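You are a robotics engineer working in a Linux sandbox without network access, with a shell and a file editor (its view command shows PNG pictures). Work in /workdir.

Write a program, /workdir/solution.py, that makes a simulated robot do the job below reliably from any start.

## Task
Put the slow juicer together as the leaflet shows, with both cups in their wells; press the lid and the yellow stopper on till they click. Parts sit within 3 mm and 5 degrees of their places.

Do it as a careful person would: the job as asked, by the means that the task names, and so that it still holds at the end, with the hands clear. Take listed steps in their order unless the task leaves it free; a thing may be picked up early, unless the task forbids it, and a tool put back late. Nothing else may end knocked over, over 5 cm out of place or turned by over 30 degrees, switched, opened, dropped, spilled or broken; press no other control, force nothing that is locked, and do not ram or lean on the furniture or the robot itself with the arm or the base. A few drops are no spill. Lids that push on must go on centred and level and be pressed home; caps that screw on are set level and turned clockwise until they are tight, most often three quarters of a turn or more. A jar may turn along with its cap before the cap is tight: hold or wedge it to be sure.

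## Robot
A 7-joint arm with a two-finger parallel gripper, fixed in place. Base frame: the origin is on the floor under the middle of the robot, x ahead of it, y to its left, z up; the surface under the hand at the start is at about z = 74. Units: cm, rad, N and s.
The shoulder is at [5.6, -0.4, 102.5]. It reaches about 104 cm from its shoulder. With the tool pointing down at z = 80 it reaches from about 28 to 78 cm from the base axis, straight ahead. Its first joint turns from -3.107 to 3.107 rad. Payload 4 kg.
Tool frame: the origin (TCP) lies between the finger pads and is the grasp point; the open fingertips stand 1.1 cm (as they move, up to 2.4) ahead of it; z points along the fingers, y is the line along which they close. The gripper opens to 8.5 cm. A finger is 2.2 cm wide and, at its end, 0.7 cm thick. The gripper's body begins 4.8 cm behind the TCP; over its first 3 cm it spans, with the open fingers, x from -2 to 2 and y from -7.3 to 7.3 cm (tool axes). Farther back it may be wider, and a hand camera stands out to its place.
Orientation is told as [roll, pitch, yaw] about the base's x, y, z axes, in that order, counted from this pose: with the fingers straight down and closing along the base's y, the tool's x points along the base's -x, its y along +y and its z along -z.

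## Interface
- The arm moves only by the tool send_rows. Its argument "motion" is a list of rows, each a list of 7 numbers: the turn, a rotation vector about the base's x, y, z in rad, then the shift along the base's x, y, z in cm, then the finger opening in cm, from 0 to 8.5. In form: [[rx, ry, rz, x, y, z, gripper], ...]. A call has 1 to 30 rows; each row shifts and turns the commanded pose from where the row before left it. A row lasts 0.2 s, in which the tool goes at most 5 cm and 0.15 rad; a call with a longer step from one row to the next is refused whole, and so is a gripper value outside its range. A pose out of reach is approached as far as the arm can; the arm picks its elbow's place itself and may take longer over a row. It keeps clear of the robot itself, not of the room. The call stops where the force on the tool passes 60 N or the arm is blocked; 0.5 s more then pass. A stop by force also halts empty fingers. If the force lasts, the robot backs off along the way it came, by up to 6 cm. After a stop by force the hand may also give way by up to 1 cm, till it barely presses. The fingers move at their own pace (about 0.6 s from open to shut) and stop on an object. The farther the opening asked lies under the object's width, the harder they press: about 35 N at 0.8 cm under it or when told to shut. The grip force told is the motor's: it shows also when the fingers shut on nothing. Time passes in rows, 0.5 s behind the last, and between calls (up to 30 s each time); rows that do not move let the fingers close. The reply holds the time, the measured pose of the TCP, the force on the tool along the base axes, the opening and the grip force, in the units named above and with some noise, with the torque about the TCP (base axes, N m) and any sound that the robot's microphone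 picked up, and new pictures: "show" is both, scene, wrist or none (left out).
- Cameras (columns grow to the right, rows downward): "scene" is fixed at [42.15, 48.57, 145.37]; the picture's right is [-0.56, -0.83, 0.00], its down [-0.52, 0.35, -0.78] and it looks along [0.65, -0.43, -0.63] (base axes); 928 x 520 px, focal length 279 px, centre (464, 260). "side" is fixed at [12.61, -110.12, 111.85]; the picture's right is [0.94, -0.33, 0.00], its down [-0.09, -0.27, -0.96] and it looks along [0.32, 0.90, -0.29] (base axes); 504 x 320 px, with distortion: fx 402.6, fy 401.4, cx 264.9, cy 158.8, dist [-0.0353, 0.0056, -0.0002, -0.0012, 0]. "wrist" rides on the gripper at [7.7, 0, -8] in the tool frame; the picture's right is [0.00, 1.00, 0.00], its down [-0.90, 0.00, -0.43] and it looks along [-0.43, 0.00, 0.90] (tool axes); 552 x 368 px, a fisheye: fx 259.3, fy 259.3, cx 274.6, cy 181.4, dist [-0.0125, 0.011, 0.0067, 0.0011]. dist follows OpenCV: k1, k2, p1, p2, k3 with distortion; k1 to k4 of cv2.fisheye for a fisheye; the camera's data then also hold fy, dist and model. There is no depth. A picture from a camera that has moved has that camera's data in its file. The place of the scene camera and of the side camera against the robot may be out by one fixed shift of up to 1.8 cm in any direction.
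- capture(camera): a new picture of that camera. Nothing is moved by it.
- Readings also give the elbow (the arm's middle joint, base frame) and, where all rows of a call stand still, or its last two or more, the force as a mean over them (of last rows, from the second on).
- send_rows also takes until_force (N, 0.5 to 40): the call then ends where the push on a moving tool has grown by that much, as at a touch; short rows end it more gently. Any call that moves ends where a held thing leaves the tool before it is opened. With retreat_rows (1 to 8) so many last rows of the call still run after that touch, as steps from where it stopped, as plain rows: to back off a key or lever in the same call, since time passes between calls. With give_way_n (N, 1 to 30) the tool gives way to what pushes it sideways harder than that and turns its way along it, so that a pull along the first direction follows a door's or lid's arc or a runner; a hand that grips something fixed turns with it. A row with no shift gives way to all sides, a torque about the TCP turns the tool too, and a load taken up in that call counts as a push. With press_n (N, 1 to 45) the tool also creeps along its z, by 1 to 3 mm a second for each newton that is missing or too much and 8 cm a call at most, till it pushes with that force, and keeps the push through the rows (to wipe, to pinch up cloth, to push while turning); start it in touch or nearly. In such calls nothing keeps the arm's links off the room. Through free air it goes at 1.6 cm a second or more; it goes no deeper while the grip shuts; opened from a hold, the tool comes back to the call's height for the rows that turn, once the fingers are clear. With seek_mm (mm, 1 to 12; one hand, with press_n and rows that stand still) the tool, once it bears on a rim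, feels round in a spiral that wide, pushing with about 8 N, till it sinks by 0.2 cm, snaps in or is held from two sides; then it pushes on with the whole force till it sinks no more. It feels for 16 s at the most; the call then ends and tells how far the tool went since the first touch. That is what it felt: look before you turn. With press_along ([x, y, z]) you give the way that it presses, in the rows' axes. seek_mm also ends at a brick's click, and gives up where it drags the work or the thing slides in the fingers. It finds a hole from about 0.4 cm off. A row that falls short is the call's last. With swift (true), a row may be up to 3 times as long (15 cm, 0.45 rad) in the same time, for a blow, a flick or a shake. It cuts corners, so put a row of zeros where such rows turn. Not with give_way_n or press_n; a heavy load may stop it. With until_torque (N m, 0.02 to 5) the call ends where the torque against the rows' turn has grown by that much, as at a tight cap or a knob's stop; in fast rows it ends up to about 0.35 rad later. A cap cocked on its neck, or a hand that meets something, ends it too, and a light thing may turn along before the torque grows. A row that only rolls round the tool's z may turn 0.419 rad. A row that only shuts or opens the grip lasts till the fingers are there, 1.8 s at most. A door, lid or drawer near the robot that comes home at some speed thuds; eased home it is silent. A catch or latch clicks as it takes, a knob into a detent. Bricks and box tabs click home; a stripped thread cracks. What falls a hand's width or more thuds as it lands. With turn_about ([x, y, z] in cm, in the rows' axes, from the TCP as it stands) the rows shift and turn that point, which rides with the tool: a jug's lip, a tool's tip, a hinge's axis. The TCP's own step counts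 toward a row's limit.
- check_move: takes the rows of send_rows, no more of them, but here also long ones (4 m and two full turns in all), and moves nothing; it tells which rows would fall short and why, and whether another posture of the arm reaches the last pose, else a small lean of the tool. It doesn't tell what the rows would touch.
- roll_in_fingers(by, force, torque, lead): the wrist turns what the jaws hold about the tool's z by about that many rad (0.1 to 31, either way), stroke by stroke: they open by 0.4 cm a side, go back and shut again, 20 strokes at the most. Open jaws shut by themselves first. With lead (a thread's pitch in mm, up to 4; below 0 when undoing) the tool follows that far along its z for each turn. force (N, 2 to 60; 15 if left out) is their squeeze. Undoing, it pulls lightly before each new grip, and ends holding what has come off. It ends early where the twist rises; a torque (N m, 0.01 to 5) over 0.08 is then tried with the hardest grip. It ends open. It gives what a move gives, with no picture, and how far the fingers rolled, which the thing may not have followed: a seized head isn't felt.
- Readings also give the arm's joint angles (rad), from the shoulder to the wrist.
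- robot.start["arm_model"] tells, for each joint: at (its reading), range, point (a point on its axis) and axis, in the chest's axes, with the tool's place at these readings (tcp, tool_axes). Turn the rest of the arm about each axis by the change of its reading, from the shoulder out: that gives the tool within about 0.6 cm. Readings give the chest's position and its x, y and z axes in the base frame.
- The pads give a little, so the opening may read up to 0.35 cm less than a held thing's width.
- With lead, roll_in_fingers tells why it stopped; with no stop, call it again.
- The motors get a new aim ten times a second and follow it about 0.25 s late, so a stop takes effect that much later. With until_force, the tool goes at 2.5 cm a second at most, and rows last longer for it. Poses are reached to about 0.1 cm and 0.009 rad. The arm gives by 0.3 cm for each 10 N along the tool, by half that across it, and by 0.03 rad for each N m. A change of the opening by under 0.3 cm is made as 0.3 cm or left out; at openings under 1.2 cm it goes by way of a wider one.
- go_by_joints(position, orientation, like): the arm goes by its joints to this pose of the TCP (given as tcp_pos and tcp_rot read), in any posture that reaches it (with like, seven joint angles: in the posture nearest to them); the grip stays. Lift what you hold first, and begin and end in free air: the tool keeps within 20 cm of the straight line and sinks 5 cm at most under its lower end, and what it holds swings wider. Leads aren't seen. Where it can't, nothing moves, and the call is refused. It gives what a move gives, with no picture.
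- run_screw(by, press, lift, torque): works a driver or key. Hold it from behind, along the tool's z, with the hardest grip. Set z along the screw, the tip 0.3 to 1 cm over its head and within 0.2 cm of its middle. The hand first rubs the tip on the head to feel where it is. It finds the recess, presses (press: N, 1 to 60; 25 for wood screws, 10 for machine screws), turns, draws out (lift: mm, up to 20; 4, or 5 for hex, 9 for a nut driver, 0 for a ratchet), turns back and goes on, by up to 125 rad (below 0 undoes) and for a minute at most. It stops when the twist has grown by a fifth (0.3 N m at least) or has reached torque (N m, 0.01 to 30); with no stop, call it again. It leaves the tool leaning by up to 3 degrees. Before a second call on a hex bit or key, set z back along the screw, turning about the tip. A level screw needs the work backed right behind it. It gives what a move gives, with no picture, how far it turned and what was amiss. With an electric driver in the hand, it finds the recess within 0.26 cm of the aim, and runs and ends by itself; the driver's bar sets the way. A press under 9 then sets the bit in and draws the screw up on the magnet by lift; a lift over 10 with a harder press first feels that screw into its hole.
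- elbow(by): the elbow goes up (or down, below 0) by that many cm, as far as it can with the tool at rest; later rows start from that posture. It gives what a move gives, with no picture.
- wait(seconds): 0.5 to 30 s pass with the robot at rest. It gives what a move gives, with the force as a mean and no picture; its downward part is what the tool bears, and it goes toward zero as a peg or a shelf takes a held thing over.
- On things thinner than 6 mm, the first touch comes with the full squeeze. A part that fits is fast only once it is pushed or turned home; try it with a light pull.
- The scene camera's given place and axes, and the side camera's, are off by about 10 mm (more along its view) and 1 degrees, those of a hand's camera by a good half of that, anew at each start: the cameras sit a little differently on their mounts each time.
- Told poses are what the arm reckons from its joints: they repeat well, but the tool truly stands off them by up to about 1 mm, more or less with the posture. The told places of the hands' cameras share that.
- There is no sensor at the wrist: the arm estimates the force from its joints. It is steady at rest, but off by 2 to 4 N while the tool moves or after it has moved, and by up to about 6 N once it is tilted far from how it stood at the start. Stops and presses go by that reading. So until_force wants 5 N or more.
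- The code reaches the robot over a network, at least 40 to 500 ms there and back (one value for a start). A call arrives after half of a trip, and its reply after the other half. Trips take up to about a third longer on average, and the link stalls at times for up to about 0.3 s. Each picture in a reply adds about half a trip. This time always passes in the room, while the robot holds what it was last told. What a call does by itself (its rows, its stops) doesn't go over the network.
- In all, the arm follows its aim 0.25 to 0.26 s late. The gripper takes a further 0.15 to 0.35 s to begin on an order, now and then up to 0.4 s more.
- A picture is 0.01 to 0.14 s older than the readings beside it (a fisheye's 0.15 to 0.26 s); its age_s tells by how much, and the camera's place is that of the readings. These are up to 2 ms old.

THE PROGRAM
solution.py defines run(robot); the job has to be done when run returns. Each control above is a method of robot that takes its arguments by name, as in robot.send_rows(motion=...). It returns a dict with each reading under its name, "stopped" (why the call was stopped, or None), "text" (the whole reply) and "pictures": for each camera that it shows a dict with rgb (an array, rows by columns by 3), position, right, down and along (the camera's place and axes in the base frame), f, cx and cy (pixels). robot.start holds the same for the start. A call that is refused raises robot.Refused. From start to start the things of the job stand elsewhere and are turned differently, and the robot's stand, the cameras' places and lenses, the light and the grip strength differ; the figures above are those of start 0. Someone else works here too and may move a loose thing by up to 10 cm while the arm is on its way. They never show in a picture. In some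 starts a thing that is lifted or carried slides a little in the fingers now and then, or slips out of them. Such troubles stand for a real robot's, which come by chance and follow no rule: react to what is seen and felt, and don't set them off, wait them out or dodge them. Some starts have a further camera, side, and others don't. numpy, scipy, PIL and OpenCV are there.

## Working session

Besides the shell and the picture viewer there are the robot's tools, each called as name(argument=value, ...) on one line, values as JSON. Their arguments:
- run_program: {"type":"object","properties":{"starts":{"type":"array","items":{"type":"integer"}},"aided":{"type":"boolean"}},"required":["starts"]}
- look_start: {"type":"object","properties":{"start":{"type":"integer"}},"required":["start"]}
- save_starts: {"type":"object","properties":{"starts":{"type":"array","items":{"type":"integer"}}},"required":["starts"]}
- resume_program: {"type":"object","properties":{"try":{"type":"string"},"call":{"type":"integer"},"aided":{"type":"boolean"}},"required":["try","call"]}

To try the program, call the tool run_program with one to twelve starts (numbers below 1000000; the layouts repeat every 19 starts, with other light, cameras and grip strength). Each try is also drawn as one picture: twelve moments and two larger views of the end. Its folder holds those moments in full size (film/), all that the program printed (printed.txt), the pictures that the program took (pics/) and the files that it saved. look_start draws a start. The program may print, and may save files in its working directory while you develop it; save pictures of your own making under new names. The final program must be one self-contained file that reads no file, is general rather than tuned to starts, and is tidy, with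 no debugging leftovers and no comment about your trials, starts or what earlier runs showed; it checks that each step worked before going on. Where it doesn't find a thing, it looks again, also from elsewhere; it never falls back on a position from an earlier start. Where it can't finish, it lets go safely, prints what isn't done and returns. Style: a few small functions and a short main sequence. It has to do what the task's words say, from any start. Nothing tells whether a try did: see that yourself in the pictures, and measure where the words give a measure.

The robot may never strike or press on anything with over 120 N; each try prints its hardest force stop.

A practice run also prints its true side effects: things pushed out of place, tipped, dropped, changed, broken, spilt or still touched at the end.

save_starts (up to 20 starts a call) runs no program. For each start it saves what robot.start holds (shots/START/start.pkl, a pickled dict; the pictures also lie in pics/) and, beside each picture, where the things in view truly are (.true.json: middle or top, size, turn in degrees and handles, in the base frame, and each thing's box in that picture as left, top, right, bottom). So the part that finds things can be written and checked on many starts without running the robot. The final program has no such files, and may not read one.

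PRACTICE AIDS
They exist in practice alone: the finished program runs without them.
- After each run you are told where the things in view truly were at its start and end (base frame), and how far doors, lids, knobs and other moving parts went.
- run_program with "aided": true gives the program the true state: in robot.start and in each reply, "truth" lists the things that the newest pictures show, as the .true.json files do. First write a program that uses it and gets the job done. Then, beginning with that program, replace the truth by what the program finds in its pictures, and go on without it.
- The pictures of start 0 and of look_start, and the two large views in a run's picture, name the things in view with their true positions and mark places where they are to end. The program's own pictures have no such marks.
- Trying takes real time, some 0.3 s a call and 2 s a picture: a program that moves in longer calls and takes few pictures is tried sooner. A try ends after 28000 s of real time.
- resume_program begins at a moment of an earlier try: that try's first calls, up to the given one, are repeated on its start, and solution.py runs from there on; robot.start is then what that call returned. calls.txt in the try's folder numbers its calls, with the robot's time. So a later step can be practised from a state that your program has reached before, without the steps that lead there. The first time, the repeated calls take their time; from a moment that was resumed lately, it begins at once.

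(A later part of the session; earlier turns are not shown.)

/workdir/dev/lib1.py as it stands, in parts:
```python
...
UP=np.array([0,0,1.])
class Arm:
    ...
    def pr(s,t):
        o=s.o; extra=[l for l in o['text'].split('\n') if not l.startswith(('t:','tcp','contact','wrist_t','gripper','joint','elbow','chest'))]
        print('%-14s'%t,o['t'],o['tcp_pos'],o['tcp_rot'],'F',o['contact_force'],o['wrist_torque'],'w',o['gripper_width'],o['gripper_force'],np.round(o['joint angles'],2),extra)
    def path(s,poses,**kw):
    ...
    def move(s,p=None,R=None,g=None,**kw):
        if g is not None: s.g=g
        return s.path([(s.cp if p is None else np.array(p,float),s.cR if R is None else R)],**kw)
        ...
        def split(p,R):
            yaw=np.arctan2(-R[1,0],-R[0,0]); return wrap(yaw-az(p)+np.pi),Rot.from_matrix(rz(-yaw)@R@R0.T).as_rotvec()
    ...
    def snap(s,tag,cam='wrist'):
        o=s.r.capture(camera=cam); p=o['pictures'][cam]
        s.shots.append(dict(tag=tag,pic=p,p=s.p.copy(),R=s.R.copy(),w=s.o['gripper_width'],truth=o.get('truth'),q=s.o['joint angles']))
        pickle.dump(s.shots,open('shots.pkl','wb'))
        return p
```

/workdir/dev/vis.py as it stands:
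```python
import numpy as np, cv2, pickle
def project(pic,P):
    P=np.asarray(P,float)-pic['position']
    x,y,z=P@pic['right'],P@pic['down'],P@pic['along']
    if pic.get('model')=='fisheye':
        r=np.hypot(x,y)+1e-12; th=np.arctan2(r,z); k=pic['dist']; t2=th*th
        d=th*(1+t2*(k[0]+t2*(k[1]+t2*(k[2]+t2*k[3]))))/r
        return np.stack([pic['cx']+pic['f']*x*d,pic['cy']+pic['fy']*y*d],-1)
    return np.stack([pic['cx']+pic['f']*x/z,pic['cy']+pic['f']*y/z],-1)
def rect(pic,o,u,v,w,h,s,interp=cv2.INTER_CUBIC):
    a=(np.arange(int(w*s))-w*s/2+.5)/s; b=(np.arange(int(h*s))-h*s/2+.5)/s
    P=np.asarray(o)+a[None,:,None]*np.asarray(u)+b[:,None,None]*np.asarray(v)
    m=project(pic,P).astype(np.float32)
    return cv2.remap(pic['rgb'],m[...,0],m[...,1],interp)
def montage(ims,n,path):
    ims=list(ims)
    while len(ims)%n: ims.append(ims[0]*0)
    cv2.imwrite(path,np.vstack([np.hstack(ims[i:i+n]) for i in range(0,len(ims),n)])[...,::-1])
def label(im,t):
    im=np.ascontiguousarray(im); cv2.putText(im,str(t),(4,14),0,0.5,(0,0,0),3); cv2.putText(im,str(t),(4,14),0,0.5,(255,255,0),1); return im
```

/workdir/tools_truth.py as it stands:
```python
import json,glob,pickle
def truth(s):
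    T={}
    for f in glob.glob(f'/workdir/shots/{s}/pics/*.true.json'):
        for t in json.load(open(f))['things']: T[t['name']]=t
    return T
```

View /workdir/start0/pics/000_scene.png

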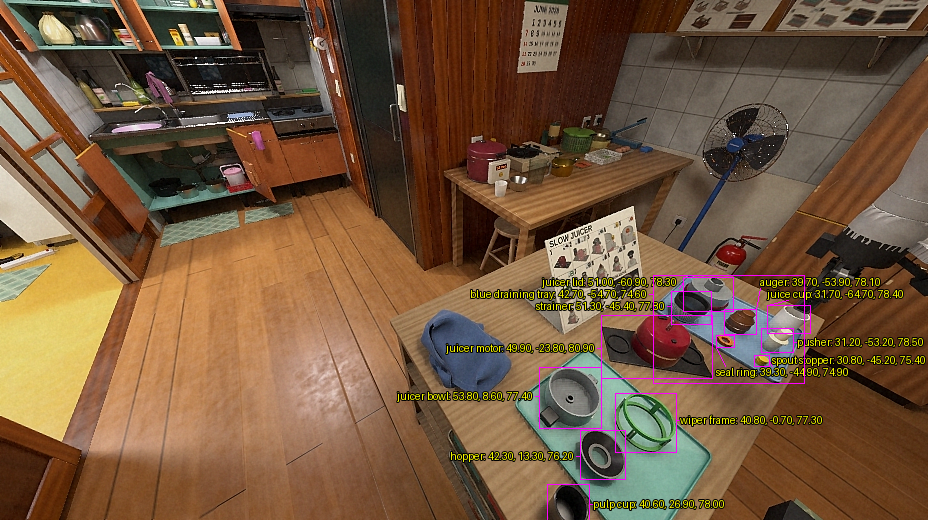

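```bash
cd /workdir; python3 -c "
import sys,pickle; sys.path.insert(0,'dev')
from vis import *
S=pickle.load(open('runs/007_start4/shots.pkl','rb'))
print(len(S)); print([s['tag'] for s in S])
montage([label(s['pic']['rgb'].copy(),s['tag']) for s in S if s['tag'].endswith('hover')],3,'/tmp/h.png')
montage([label(s['pic']['rgb'].copy(),s['tag']) for s in S if s['tag'].endswith('pre')],3,'/tmp/p.png')
montage([label(s['pic']['rgb'].copy(),s['tag']) for s in S if s['tag'].endswith('off')],3,'/tmp/o.png')
print({k:v for k,v in S[0]['pic'].items() if k!='rgb'})
print(S[3]['truth'])
"; ls runs/007_start4 runs/003_start4
```

```text
66
['pulp pre', 'pulp shut', 'pulp lift', 'pulp hover', 'pulp down', 'pulp off', 'juice pre', 'juice shut', 'juice lift', 'juice hover', 'juice down', 'juice off', 'bowl pre', 'bowl shut', 'bowl lift', 'bowl hover', 'bowl down', 'bowl off', 'stopper pre', 'stopper shut', 'stopper lift', 'stopper hover', 'stopper down', 'stopper off', 'seal pre', 'seal shut', 'seal lift', 'seal hover', 'seal down', 'seal off', 'wiper pre', 'wiper shut', 'wiper lift', 'wiper hover', 'wiper down', 'wiper off', 'strainer pre', 'strainer shut', 'strainer lift', 'strainer hover', 'strainer down', 'strainer off', 'auger pre', 'auger shut', 'auger lift', 'auger hover', 'auger down', 'auger off', 'lid pre', 'lid shut', 'lid lift', 'lid hover', 'lid down', 'lid off', 'hopper pre', 'hopper shut', 'hopper lift', 'hopper hover', 'hopper down', 'hopper off', 'pusher pre', 'pusher shut', 'pusher lift', 'pusher hover', 'pusher down', 'pusher off']
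{'position': array([51.54, 33.73, 94.53]), 'right': array([ 5.970e-01, -8.022e-01,  4.000e-04]), 'down': array([-0.7246, -0.539 ,  0.4296]), 'along': array([-0.3445, -0.2567, -0.9031]), 'f': 259.3, 'cx': 274.6, 'cy': 181.4, 'fy': 259.3, 'dist': array([-0.0125,  0.011 ,  0.0067,  0.0011]), 'model': 'fisheye', 'age_s': 0.156}
[{'name': 'juicer motor', 'centre': [42.4, -23.0, 80.9], 'size': [26.4, 12.4, 13.9], 'yaw': -175.0, 'tilt': 0, 'foot_top_z': [74.0, 87.9]}, {'name': 'juice cup', 'centre': [33.1, -60.5, 78.4], 'size': [5.8, 5.7, 8.0], 'yaw': -92.0, 'tilt': 0, 'foot_top_z': [74.4, 82.4]}, {'name': 'pulp cup', 'centre': [52.1, -22.1, 80.6], 'size': [5.8, 5.7, 8.0], 'yaw': -149.0, 'tilt': 0, 'foot_top_z': [76.6, 84.6]}, {'name': 'juicer bowl', 'centre': [53.8, 8.6, 77.4], 'size': [18.4, 11.8, 6.0], 'yaw': -90.0, 'tilt': 0, 'foot_top_z': [74.4, 80.4]}, {'name': 'seal ring', 'centre': [42.3, -41.4, 74.9], 'size': [3.8, 3.8, 1.1], 'yaw': -92.0, 'tilt': 0, 'foot_top_z': [74.4, 75.5]}, {'name': 'wiper frame', 'centre': [40.8, -0.7, 77.3], 'size': [10.8, 10.8, 5.8], 'yaw': -90.0, 'tilt': 0, 'foot_top_z': [74.4, 80.2]}, {'name': 'strainer', 'centre': [54.9, -45.6, 77.8], 'size': [9.1, 9.1, 6.9], 'yaw': 81.0, 'tilt': 0, 'foot_top_z': [74.4, 81.3]}, {'name': 'auger', 'centre': [42.0, -50.3, 78.1], 'size': [5.4, 5.4, 7.4], 'yaw': -92.0, 'tilt': 0, 'foot_top_z': [74.4, 81.8]}, {'name': 'hopper', 'centre': [42.3, 13.3, 76.2], 'size': [8.8, 8.8, 3.6], 'yaw': -90.0, 'tilt': 0, 'foot_top_z': [74.4, 78.0]}, {'name': 'pusher', 'centre': [33.5, -49.0, 78.5], 'size': [4.2, 4.2, 8.2], 'yaw': -92.0, 'tilt': 0, 'foot_top_z': [74.4, 82.6]}, {'name': 'juicer lid', 'centre': [52.7, -58.2, 78.3], 'size': [12.8, 12.8, 7.8], 'yaw': -92.0, 'tilt': 0, 'foot_top_z': [74.4, 82.2]}, {'name': 'spout stopper',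 'centre': [33.8, -41.0, 75.4], 'size': [2.3, 2.3, 2.0], 'yaw': -92.0, 'tilt': 0, 'foot_top_z': [74.4, 76.4]}, {'name': 'juicer leaflet', 'centre': [75.9, -20.4, 87.3], 'size': [42.0, 19.3, 26.5], 'yaw': -85.0, 'tilt': 0, 'foot_top_z': [74.0, 100.5]}, {'name': 'teal draining tray', 'centre': [44.8, 6.3, 74.6], 'size': [29.0, 33.0, 1.3], 'yaw': -90.0, 'tilt': 0, 'foot_top_z': [74.0, 75.3]}, {'name': 'blue draining tray', 'centre': [44.9, -51.5, 74.6], 'size': [29.0, 33.0, 1.3], 'yaw': -92.0, 'tilt': 0, 'foot_top_z': [74.0, 75.3]}]
runs/003_start4:
calls.txt
film
film.png
pics
printed.txt
shots.pkl
solution.py

runs/007_start4:
calls.txt
film
film.png
pics
printed.txt
shots.pkl
solution.py
```

View /tmp/h.png

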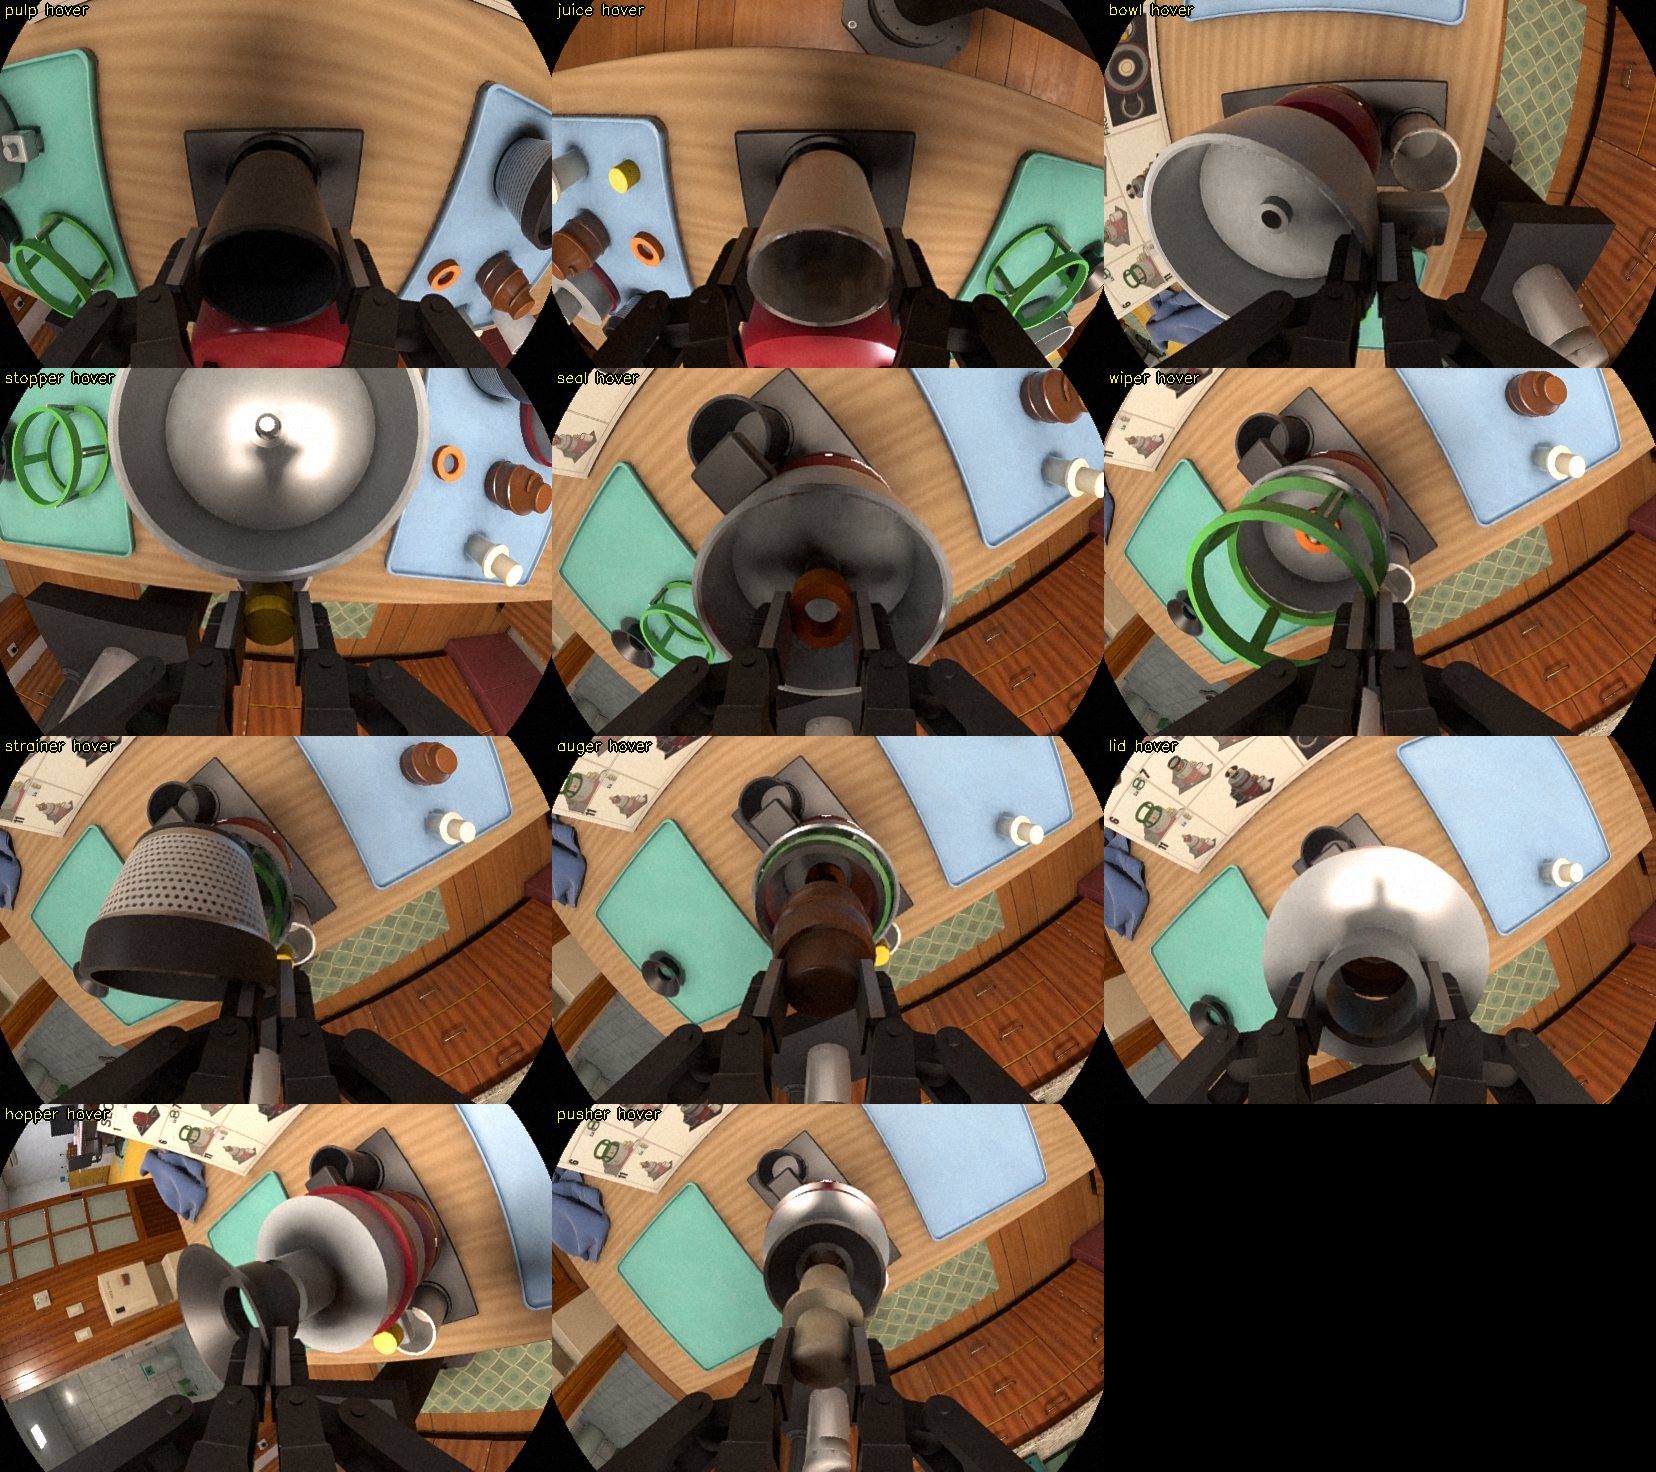

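View /tmp/p.png

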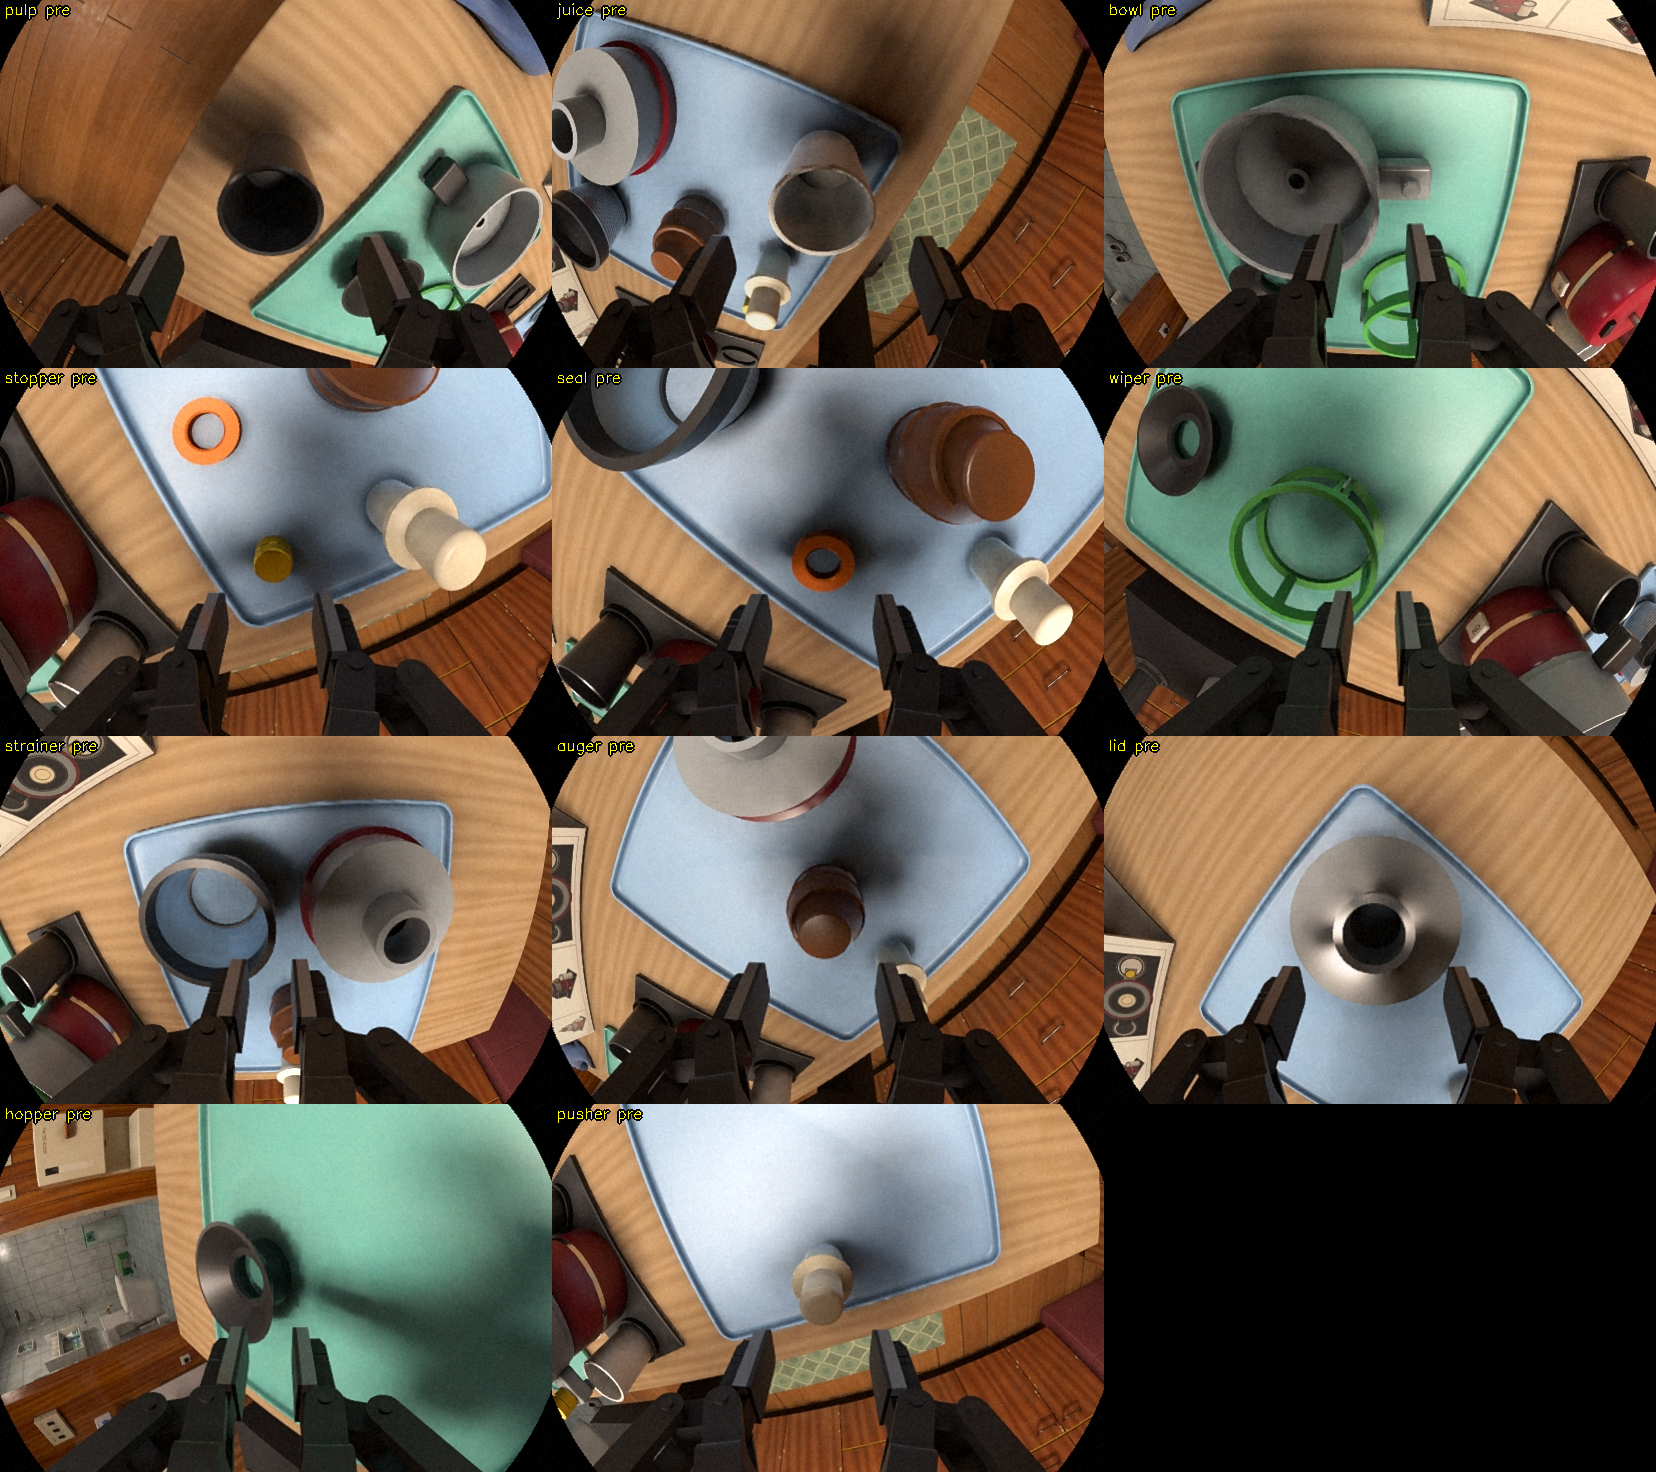

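View /tmp/o.png

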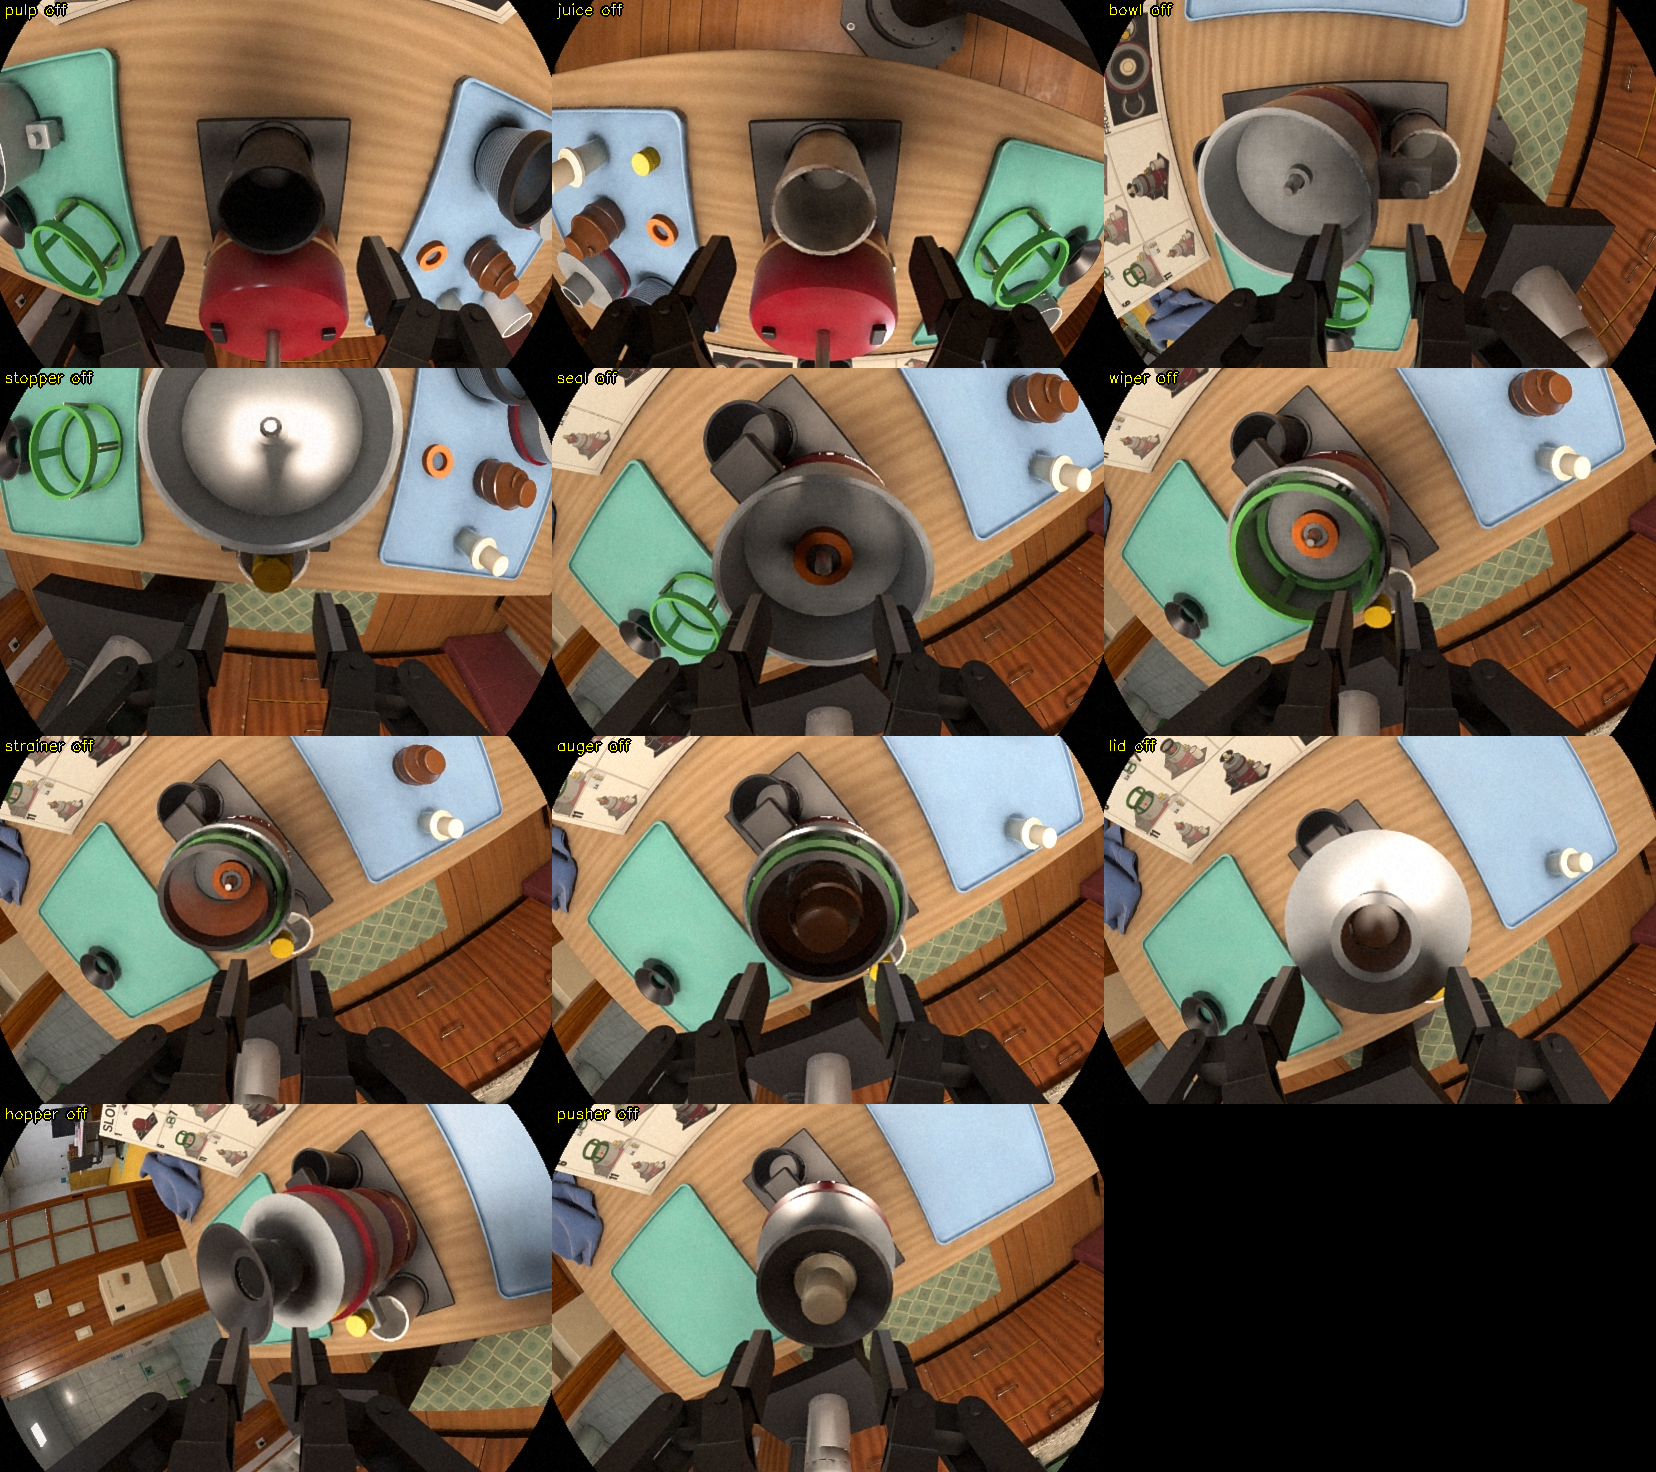

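```bash
cd /workdir; cat runs/007_start4/printed.txt | cut -c1-330 | sed -n 22,42p; grep -n "" runs/007_start4/calls.txt | sed -n 62,100p | cut -c1-220
```

```text
stopper at     107.2 [33.79, -41.0, 77.27] [-0.002, -0.003, 2.667] F [-1.3, -1.3, -1.1] [0.14, -0.22, -0.07] w 4.01 0.1 [-0.86  0.78  0.2   1.68 -0.21  0.71  0.68] []
shut           108.7 [33.78, -40.99, 77.26] [-0.002, 0.005, 2.667] F [-0.3, 0.5, -2.2] [-0.21, -0.16, -0.03] w 1.88 35.9 [-0.86  0.78  0.19  1.68 -0.22  0.7   0.69] ['mean force: [-0.61, 0.1, -1.89]']
lift           109.7 [33.75, -40.98, 80.3] [-0.002, 0.005, 2.667] F [-1.4, 0.2, -1.6] [-0.08, -0.24, 0.02] w 1.88 36.0 [-0.85  0.72  0.2   1.67 -0.2   0.77  0.68] []
hover          115.9 [34.48, -23.8, 91.4] [-0.002, 0.003, -3.051] F [-1.2, -0.5, -1.3] [-0.09, -0.12, -0.04] w 2.24 36.2 [-0.64  0.31  0.08  1.96 -0.04  0.87  0.83] []
down           118.1 [34.47, -23.81, 90.27] [-0.002, 0.003, -3.051] F [-1.6, 0.3, 0.0] [-0.09, -0.28, 0.01] w 2.24 35.4 [-0.64  0.33  0.08  1.97 -0.04  0.84  0.84] ["stopped in row 6: the force on the tool changed by as much as was asked; the commanded pose now lies on the row's line, as far along as the tool got"]
   dz [ 0.03879369 -0.03369652  0.85658333]
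press          122.0 [34.34, -23.89, 89.37] [-0.005, -0.004, -3.045] F [-5.0, 1.1, 11.2] [0.1, 0.11, 0.01] w 2.24 35.6 [-0.64  0.35  0.08  1.98 -0.04  0.82  0.84] []
   dz [-0.09120631 -0.11369652 -0.04341667]
off            125.1 [34.46, -23.82, 93.79] [-0.005, -0.002, -3.042] F [0.1, 0.1, -3.0] [0.06, -0.04, -0.06] w 4.01 0.0 [-0.64  0.28  0.08  1.91 -0.03  0.96  0.83] []
seal at        136.9 [42.26, -41.33, 76.85] [-0.002, 0.003, 2.297] F [1.1, 0.4, 1.5] [-0.19, 0.08, 0.03] w 4.81 0.2 [-0.72  0.88  0.24  1.47 -0.25  0.82  0.2 ] []
shut           138.9 [42.29, -41.35, 76.96] [0.0, 0.003, 2.297] F [0.8, 0.1, 2.4] [-0.23, -0.07, 0.01] w 2.79 35.7 [-0.72  0.87  0.24  1.47 -0.25  0.82  0.2 ] ['mean force: [0.98, 0.56, 1.8]']
lift           140.0 [42.26, -41.26, 79.91] [0.0, 0.003, 2.297] F [-0.7, -0.1, -0.2] [-0.1, -0.25, 0.0] w 2.79 35.3 [-0.71  0.83  0.25  1.46 -0.24  0.88  0.19] []
hover          145.1 [42.36, -23.03, 91.29] [0.002, 0.0, 2.573] F [0.8, -0.8, -1.5] [0.14, -0.07, 0.01] w 2.79 35.9 [-0.43  0.43  0.19  1.77 -0.1   0.95  0.09] []
down           148.2 [42.36, -23.04, 88.59] [0.002, 0.0, 2.573] F [-1.3, 0.9, 0.8] [-0.26, -0.24, 0.02] w 3.69 36.1 [-0.44  0.47  0.19  1.81 -0.11  0.87  0.1 ] ["stopped in row 11: the force on the tool changed by as much as was asked; the commanded pose now lies on the row's line, as far along as the tool got"]
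   dz [-0.015      -0.023       0.80673745]
off            150.7 [42.37, -23.04, 93.64] [0.002, 0.002, 2.573] F [-0.7, -0.1, -2.3] [-0.02, -0.11, -0.07] w 4.81 0.1 [-0.42  0.4   0.2   1.74 -0.09  1.01  0.08] []
wiper at       162.5 [43.52, -4.71, 81.76] [0.002, -0.007, -2.536] F [0.0, 0.1, -1.4] [-0.06, -0.05, 0.12] w 1.99 0.1 [-0.18  0.52 -0.08  2.05  0.08  0.58  0.65] []
shut           163.7 [43.52, -4.7, 81.75] [0.002, -0.007, -2.536] F [0.2, 0.0, -1.2] [-0.04, -0.04, 0.13] w 0.36 31.5 [-0.18  0.52 -0.08  2.05  0.08  0.58  0.65] ['mean force: [0.06, 0.06, -1.3]']
lift           164.8 [43.55, -4.66, 84.72] [0.004, -0.007, -2.536] F [0.6, -0.5, -2.7] [0.04, 0.0, 0.05] w 0.36 32.0 [-0.19  0.46 -0.09  2.02  0.07  0.67  0.66] []
hover          171.2 [39.8, -27.12, 98.58] [0.003, 0.004, 2.581] F [-0.7, -0.6, -1.1] [0.03, -0.15, -0.05] w 0.36 32.2 [-0.5   0.35  0.24  1.64 -0.09  1.16  0.2 ] []
down           176.6 [39.73, -27.15, 92.69] [0.003, 0.004, 2.581] F [0.1, 0.5, 1.2] [-0.01, 0.02, -0.03] w 0.36 31.8 [-0.51  0.42  0.23  1.75 -0.11  0.99  0.22] ["stopped in row 22: the force on the tool changed by as much as was asked; the commanded pose now lies on the row's line, as far along as the tool got"]
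62:62 87.3 s send_rows
63:63 88.2 s send_rows
64:64 88.3 s capture
65:65 92.8 s send_rows
66:66 93.0 s capture
67:67 94.3 s send_rows
68:68 95.3 s send_rows
69:69 95.5 s capture
70:70 99.2 s send_rows
71:71 100.0 s send_rows
72:72 101.0 s send_rows
73:73 101.8 s send_rows
74:74 102.0 s capture
75:75 104.7 s send_rows
76:76 105.5 s send_rows
77:77 106.4 s send_rows
78:78 107.2 s send_rows
79:79 108.7 s send_rows
80:80 108.8 s capture
81:81 109.7 s send_rows
82:82 109.9 s capture
83:83 113.4 s send_rows
84:84 114.2 s send_rows
85:85 115.1 s send_rows
86:86 115.9 s send_rows
87:87 116.1 s capture
88:88 118.1 s send_rows
89:89 118.2 s capture
90:90 122.0 s send_rows
91:91 124.1 s send_rows
92:92 125.1 s send_rows
93:93 125.2 s capture
94:94 129.0 s send_rows
95:95 129.8 s send_rows
96:96 130.7 s send_rows
97:97 131.5 s send_rows
98:98 131.7 s capture
99:99 134.4 s send_rows
100:100 135.2 s send_rows
```

```bash
cd /workdir; python3 -c "
from tools_truth import *
import numpy as np
for s in range(19):
    T=truth(s); print(s,' '.join('%s:%d'%(k.split()[-1][:4] if k[:5]!='juice' or 'cup' not in k else 'jcup',v['yaw']) for k,v in sorted(T.items())))
for s in range(19):
    T=truth(s); L=T['juicer leaflet']; a=np.radians(L['yaw']+90); n=np.array([np.cos(a),np.sin(a)]); t=np.array([-n[1],n[0]])
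    m=np.array(T['juicer motor']['centre'][:2])-L['centre'][:2]; b=np.radians(T['juicer motor']['yaw'])
    print(s,L['centre'],L['yaw'],'motor to foot',round(-m@n-9.65,1),'side',round(m@t,1),'along',round(abs(np.cos(b-a)),2), 'motor',T['juicer motor']['centre'][:2])
"
```

```text
0 auge:-87 tray:-87 hopp:-90 jcup:-87 bowl:-90 lid:-87 moto:45 cup:-128 push:-87 ring:-87 stop:-87 stra:69 fram:-90
1 auge:-43 tray:-43 hopp:-41 jcup:-43 bowl:-41 leaf:-46 lid:-43 moto:63 cup:-175 push:-43 ring:-43 stop:-43 stra:75 fram:-125
2 auge:-44 tray:-44 hopp:-45 jcup:-44 bowl:-45 lid:-44 moto:-130 cup:117 push:-44 ring:-44 stop:-44 stra:141 fram:85
3 auge:-46 tray:-46 hopp:-45 jcup:-46 bowl:-45 lid:-46 moto:-113 cup:-45 push:-46 ring:-46 stop:-46 stra:140 fram:-59
4 auge:-92 hopp:-90 jcup:-92 bowl:-90 leaf:-85 lid:-92 moto:-175 cup:-119 push:-92 ring:-92 stop:-92 stra:81 tray:-90 fram:-90
5 auge:-89 hopp:81 jcup:-89 bowl:-87 leaf:-91 lid:-89 moto:19 cup:-3 push:-89 ring:-89 stop:-89 stra:23 tray:-87 fram:-15
6 auge:-41 hopp:-45 jcup:-41 bowl:-45 lid:-35 moto:80 cup:-36 push:-41 ring:-41 stop:-41 stra:-41 tray:-45 fram:26
7 auge:-93 hopp:-30 jcup:-93 bowl:-90 lid:-93 moto:3 cup:128 push:-93 ring:-93 stop:-93 stra:-175 tray:-90 fram:-90
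8 auge:-54 hopp:89 jcup:-54 bowl:-45 lid:-54 moto:-141 cup:-58 push:-54 ring:-54 stop:-54 stra:-54 fram:58Traceback (most recent call last):
  File "<string>", line 5, in <module>
    T=truth(s); print(s,' '.join('%s:%d'%(k.split()[-1][:4] if k[:5]!='juice' or 'cup' not in k else 'jcup',v['yaw']) for k,v in sorted(T.items())))
                        ~~~~~~~~^^^^^^^^^^^^^^^^^^^^^^^^^^^^^^^^^^^^^^^^^^^^^^^^^^^^^^^^^^^^^^^^^^^^^^^^^^^^^^^^^^^^^^^^^^^^^^^^^^^^^^^^^^^^^^^^^^^
  File "<string>", line 5, in <genexpr>
    T=truth(s); print(s,' '.join('%s:%d'%(k.split()[-1][:4] if k[:5]!='juice' or 'cup' not in k else 'jcup',v['yaw']) for k,v in sorted(T.items())))
                                                                                                            ~^^^^^^^
KeyError: 'yaw'
```

View /workdir/runs/007_start4/film.png

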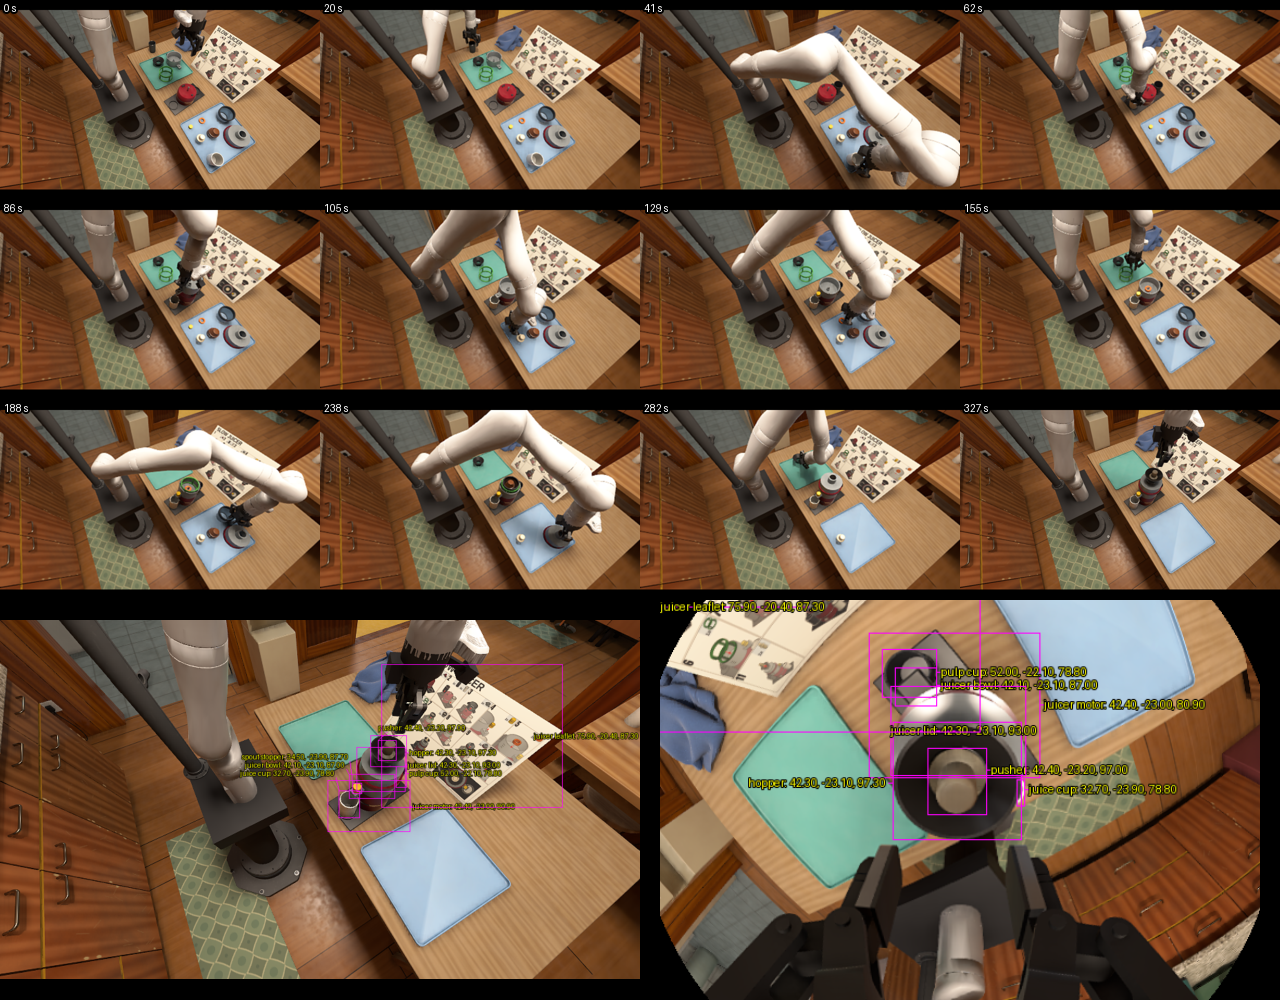

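```bash
cd /workdir; cp solution.py dev/mech4.py; (cat dev/lib1.py; cat <<'E'
def tr(a,t):
    o=a.r.capture(camera='wrist'); a.snap(t)
    print('   ',[(x['name'][-7:],x['centre'],x['tilt']) for x in o['truth'] if x['name'] in('spout stopper','juicer bowl','juicer motor')])
def run(robot):
    a=Arm(robot) if 'tcp_pos' in robot.start else None
    if a is None:
        robot.start.update(robot.wait(seconds=.5)); a=Arm(robot)
    a.g=0; a.pr('start'); tr(a,'s')
    for i in range(8):
        a.move(a.cp-UP*.3,step=.1); a.pr('p%d'%i); tr(a,'p')
        if 'snap' in a.o['text'] or 'click' in a.o['text'] or a.o['contact_force'][2]>40: break
    a.move(a.cp+UP*.5); a.move(g=3.5); a.move(a.cp+UP*4); a.pr('off'); tr(a,'off')
E
) > solution.py
```

```text
(no output)
```

resume_program(try="007_start4", call=88, aided=true)

```text
start 4: the program ran to its end; ended at 134 s after 28 calls; force stops 0; side effects: none; picture: runs/008_start4/film.png
truly, at the start (base frame, cm): juicer motor middle [42.4, -23.0, 80.9], turned -175.0 degrees; juice cup middle [33.1, -60.5, 78.4], turned -92.0 degrees; pulp cup middle [45.3, 29.1, 78.0], turned -119.0 degrees; juicer bowl middle [53.8, 8.6, 77.4], turned -90.0 degrees; seal ring middle [42.3, -41.4, 74.9], turned -92.0 degrees; wiper frame middle [40.8, -0.7, 77.3], turned -90.0 degrees; strainer middle [54.9, -45.6, 77.8], turned 81.0 degrees; auger middle [42.0, -50.3, 78.1], turned -92.0 degrees; hopper middle [42.3, 13.3, 76.2], turned -90.0 degrees; pusher middle [33.5, -49.0, 78.5], turned -92.0 degrees; juicer lid middle [52.7, -58.2, 78.3], turned -92.0 degrees; spout stopper middle [33.8, -41.0, 75.4], turned -92.0 degrees; teal draining tray middle [44.8, 6.3, 74.6], turned -90.0 degrees; juicer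 leaflet middle [75.9, -20.4, 87.3], turned -85.0 degrees
truly, at the end (base frame, cm): juicer motor middle [42.4, -23.0, 80.9], turned -175.0 degrees; juice cup middle [32.7, -23.9, 78.8], turned 160.0 degrees; pulp cup middle [52.0, -22.1, 78.8], turned -149.0 degrees; juicer bowl middle [42.1, -23.1, 87.0], turned -175.0 degrees; seal ring middle [42.3, -41.3, 74.9], turned -92.0 degrees; wiper frame middle [40.8, -0.7, 77.3], turned -90.0 degrees; strainer middle [54.9, -45.6, 77.8], turned 81.0 degrees; auger middle [42.0, -50.3, 78.1], turned -92.0 degrees; hopper middle [42.3, 13.3, 76.2], turned -90.0 degrees; pusher middle [33.5, -49.0, 78.5], turned -92.0 degrees; juicer lid middle [52.7, -58.2, 78.3], turned -92.0 degrees; spout stopper middle [34.4, -23.8, 87.6], turned -60.0 degrees; blue draining tray middle [44.9, -51.5, 74.6], turned -92.0 degrees; teal draining tray middle [44.8, 6.3, 74.6], turned -90.0 degrees; juicer leaflet middle [75.9, -20.4, 87.3], turned -85.0 degrees
ol changed by as much as was asked; the commanded pose now lies on the row's line, as far along as the tool got"]
    [('r motor', [42.4, -23.0, 80.9], 0), ('er bowl', [42.1, -23.0, 87.0], 0), ('stopper', [34.5, -23.8, 88.4], 1)]
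p0             119.8 [34.47, -23.83, 89.96] [-0.002, 0.004, -3.051] F [-0.7, -0.5, -0.9] [0.0, -0.13, 0.02] w 2.24 35.7 [-0.64  0.34  0.08  1.98 -0.04  0.83  0.84] []
    [('r motor', [42.4, -23.0, 80.9], 0), ('er bowl', [42.1, -23.0, 87.0], 0), ('stopper', [34.5, -23.8, 88.1], 1)]
p1             121.4 [34.48, -23.83, 89.61] [-0.002, 0.004, -3.051] F [0.8, -0.7, -1.2] [0.06, 0.13, 0.04] w 2.24 36.3 [-0.64  0.34  0.08  1.98 -0.04  0.82  0.84] []
    [('r motor', [42.4, -23.0, 80.9], 0), ('er bowl', [42.2, -23.0, 87.0], 0), ('stopper', [34.5, -23.8, 87.8], 1)]
p2             123.1 [34.45, -23.84, 89.55] [-0.002, 0.005, -3.051] F [-1.0, 0.2, 3.6] [0.06, 0.03, 0.08] w 2.24 35.8 [-0.64  0.34  0.08  1.98 -0.04  0.81  0.84] []
    [('r motor', [42.4, -23.0, 80.9], 0), ('er bowl', [42.2, -23.0, 87.0], 0), ('stopper', [34.5, -23.8, 87.7], 1)]
p3             124.8 [34.42, -23.84, 89.5] [-0.002, 0.005, -3.051] F [-1.8, 0.9, 7.7] [0.04, 0.09, 0.09] w 2.24 36.0 [-0.64  0.34  0.08  1.99 -0.04  0.81  0.84] []
    [('r motor', [42.4, -23.0, 80.9], 0), ('er bowl', [42.1, -23.0, 87.1], 1), ('stopper', [34.5, -23.8, 87.7], 1)]
p4             126.5 [34.33, -23.88, 89.37] [-0.005, -0.002, -3.044] F [-5.9, 2.1, 13.0] [-0.18, -0.08, 0.07] w 2.24 35.7 [-0.64  0.35  0.08  1.98 -0.04  0.82  0.84] []
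    [('r motor', [42.4, -23.0, 80.9], 0), ('er bowl', [42.0, -23.1, 87.3], 3), ('stopper', [34.4, -23.9, 87.6], 1)]
p5             128.1 [34.32, -23.9, 89.31] [-0.005, 0.0, -3.042] F [-6.7, 2.7, 17.4] [-0.12, -0.08, 0.08] w 2.24 35.4 [-0.65  0.35  0.08  1.98 -0.04  0.81  0.85] []
    [('r motor', [42.4, -23.0, 80.9], 0), ('er bowl', [42.0, -23.1, 87.4], 4), ('stopper', [34.4, -23.9, 87.5], 0)]
p6             129.8 [34.27, -23.88, 89.19] [-0.005, 0.0, -3.042] F [-9.4, 3.8, 23.3] [-0.03, -0.08, 0.09] w 2.28 35.8 [-0.65  0.35  0.08  1.99 -0.04  0.81  0.85] ['heard: snap']
    [('r motor', [42.4, -23.0, 80.9], 0), ('er bowl', [42.0, -23.1, 87.4], 5), ('stopper', [34.3, -23.9, 87.4], 3)]
off            134.0 [34.46, -23.8, 92.7] [-0.005, -0.002, -3.042] F [-0.6, -0.8, -0.5] [0.15, -0.09, -0.03] w 3.51 0.0 [-0.64  0.29  0.08  1.93 -0.03  0.92  0.83] []
    [('r motor', [42.4, -23.0, 80.9], 0), ('er bowl', [42.1, -23.1, 87.0], 0), ('stopper', [34.4, -23.8, 87.6], 0)]
```

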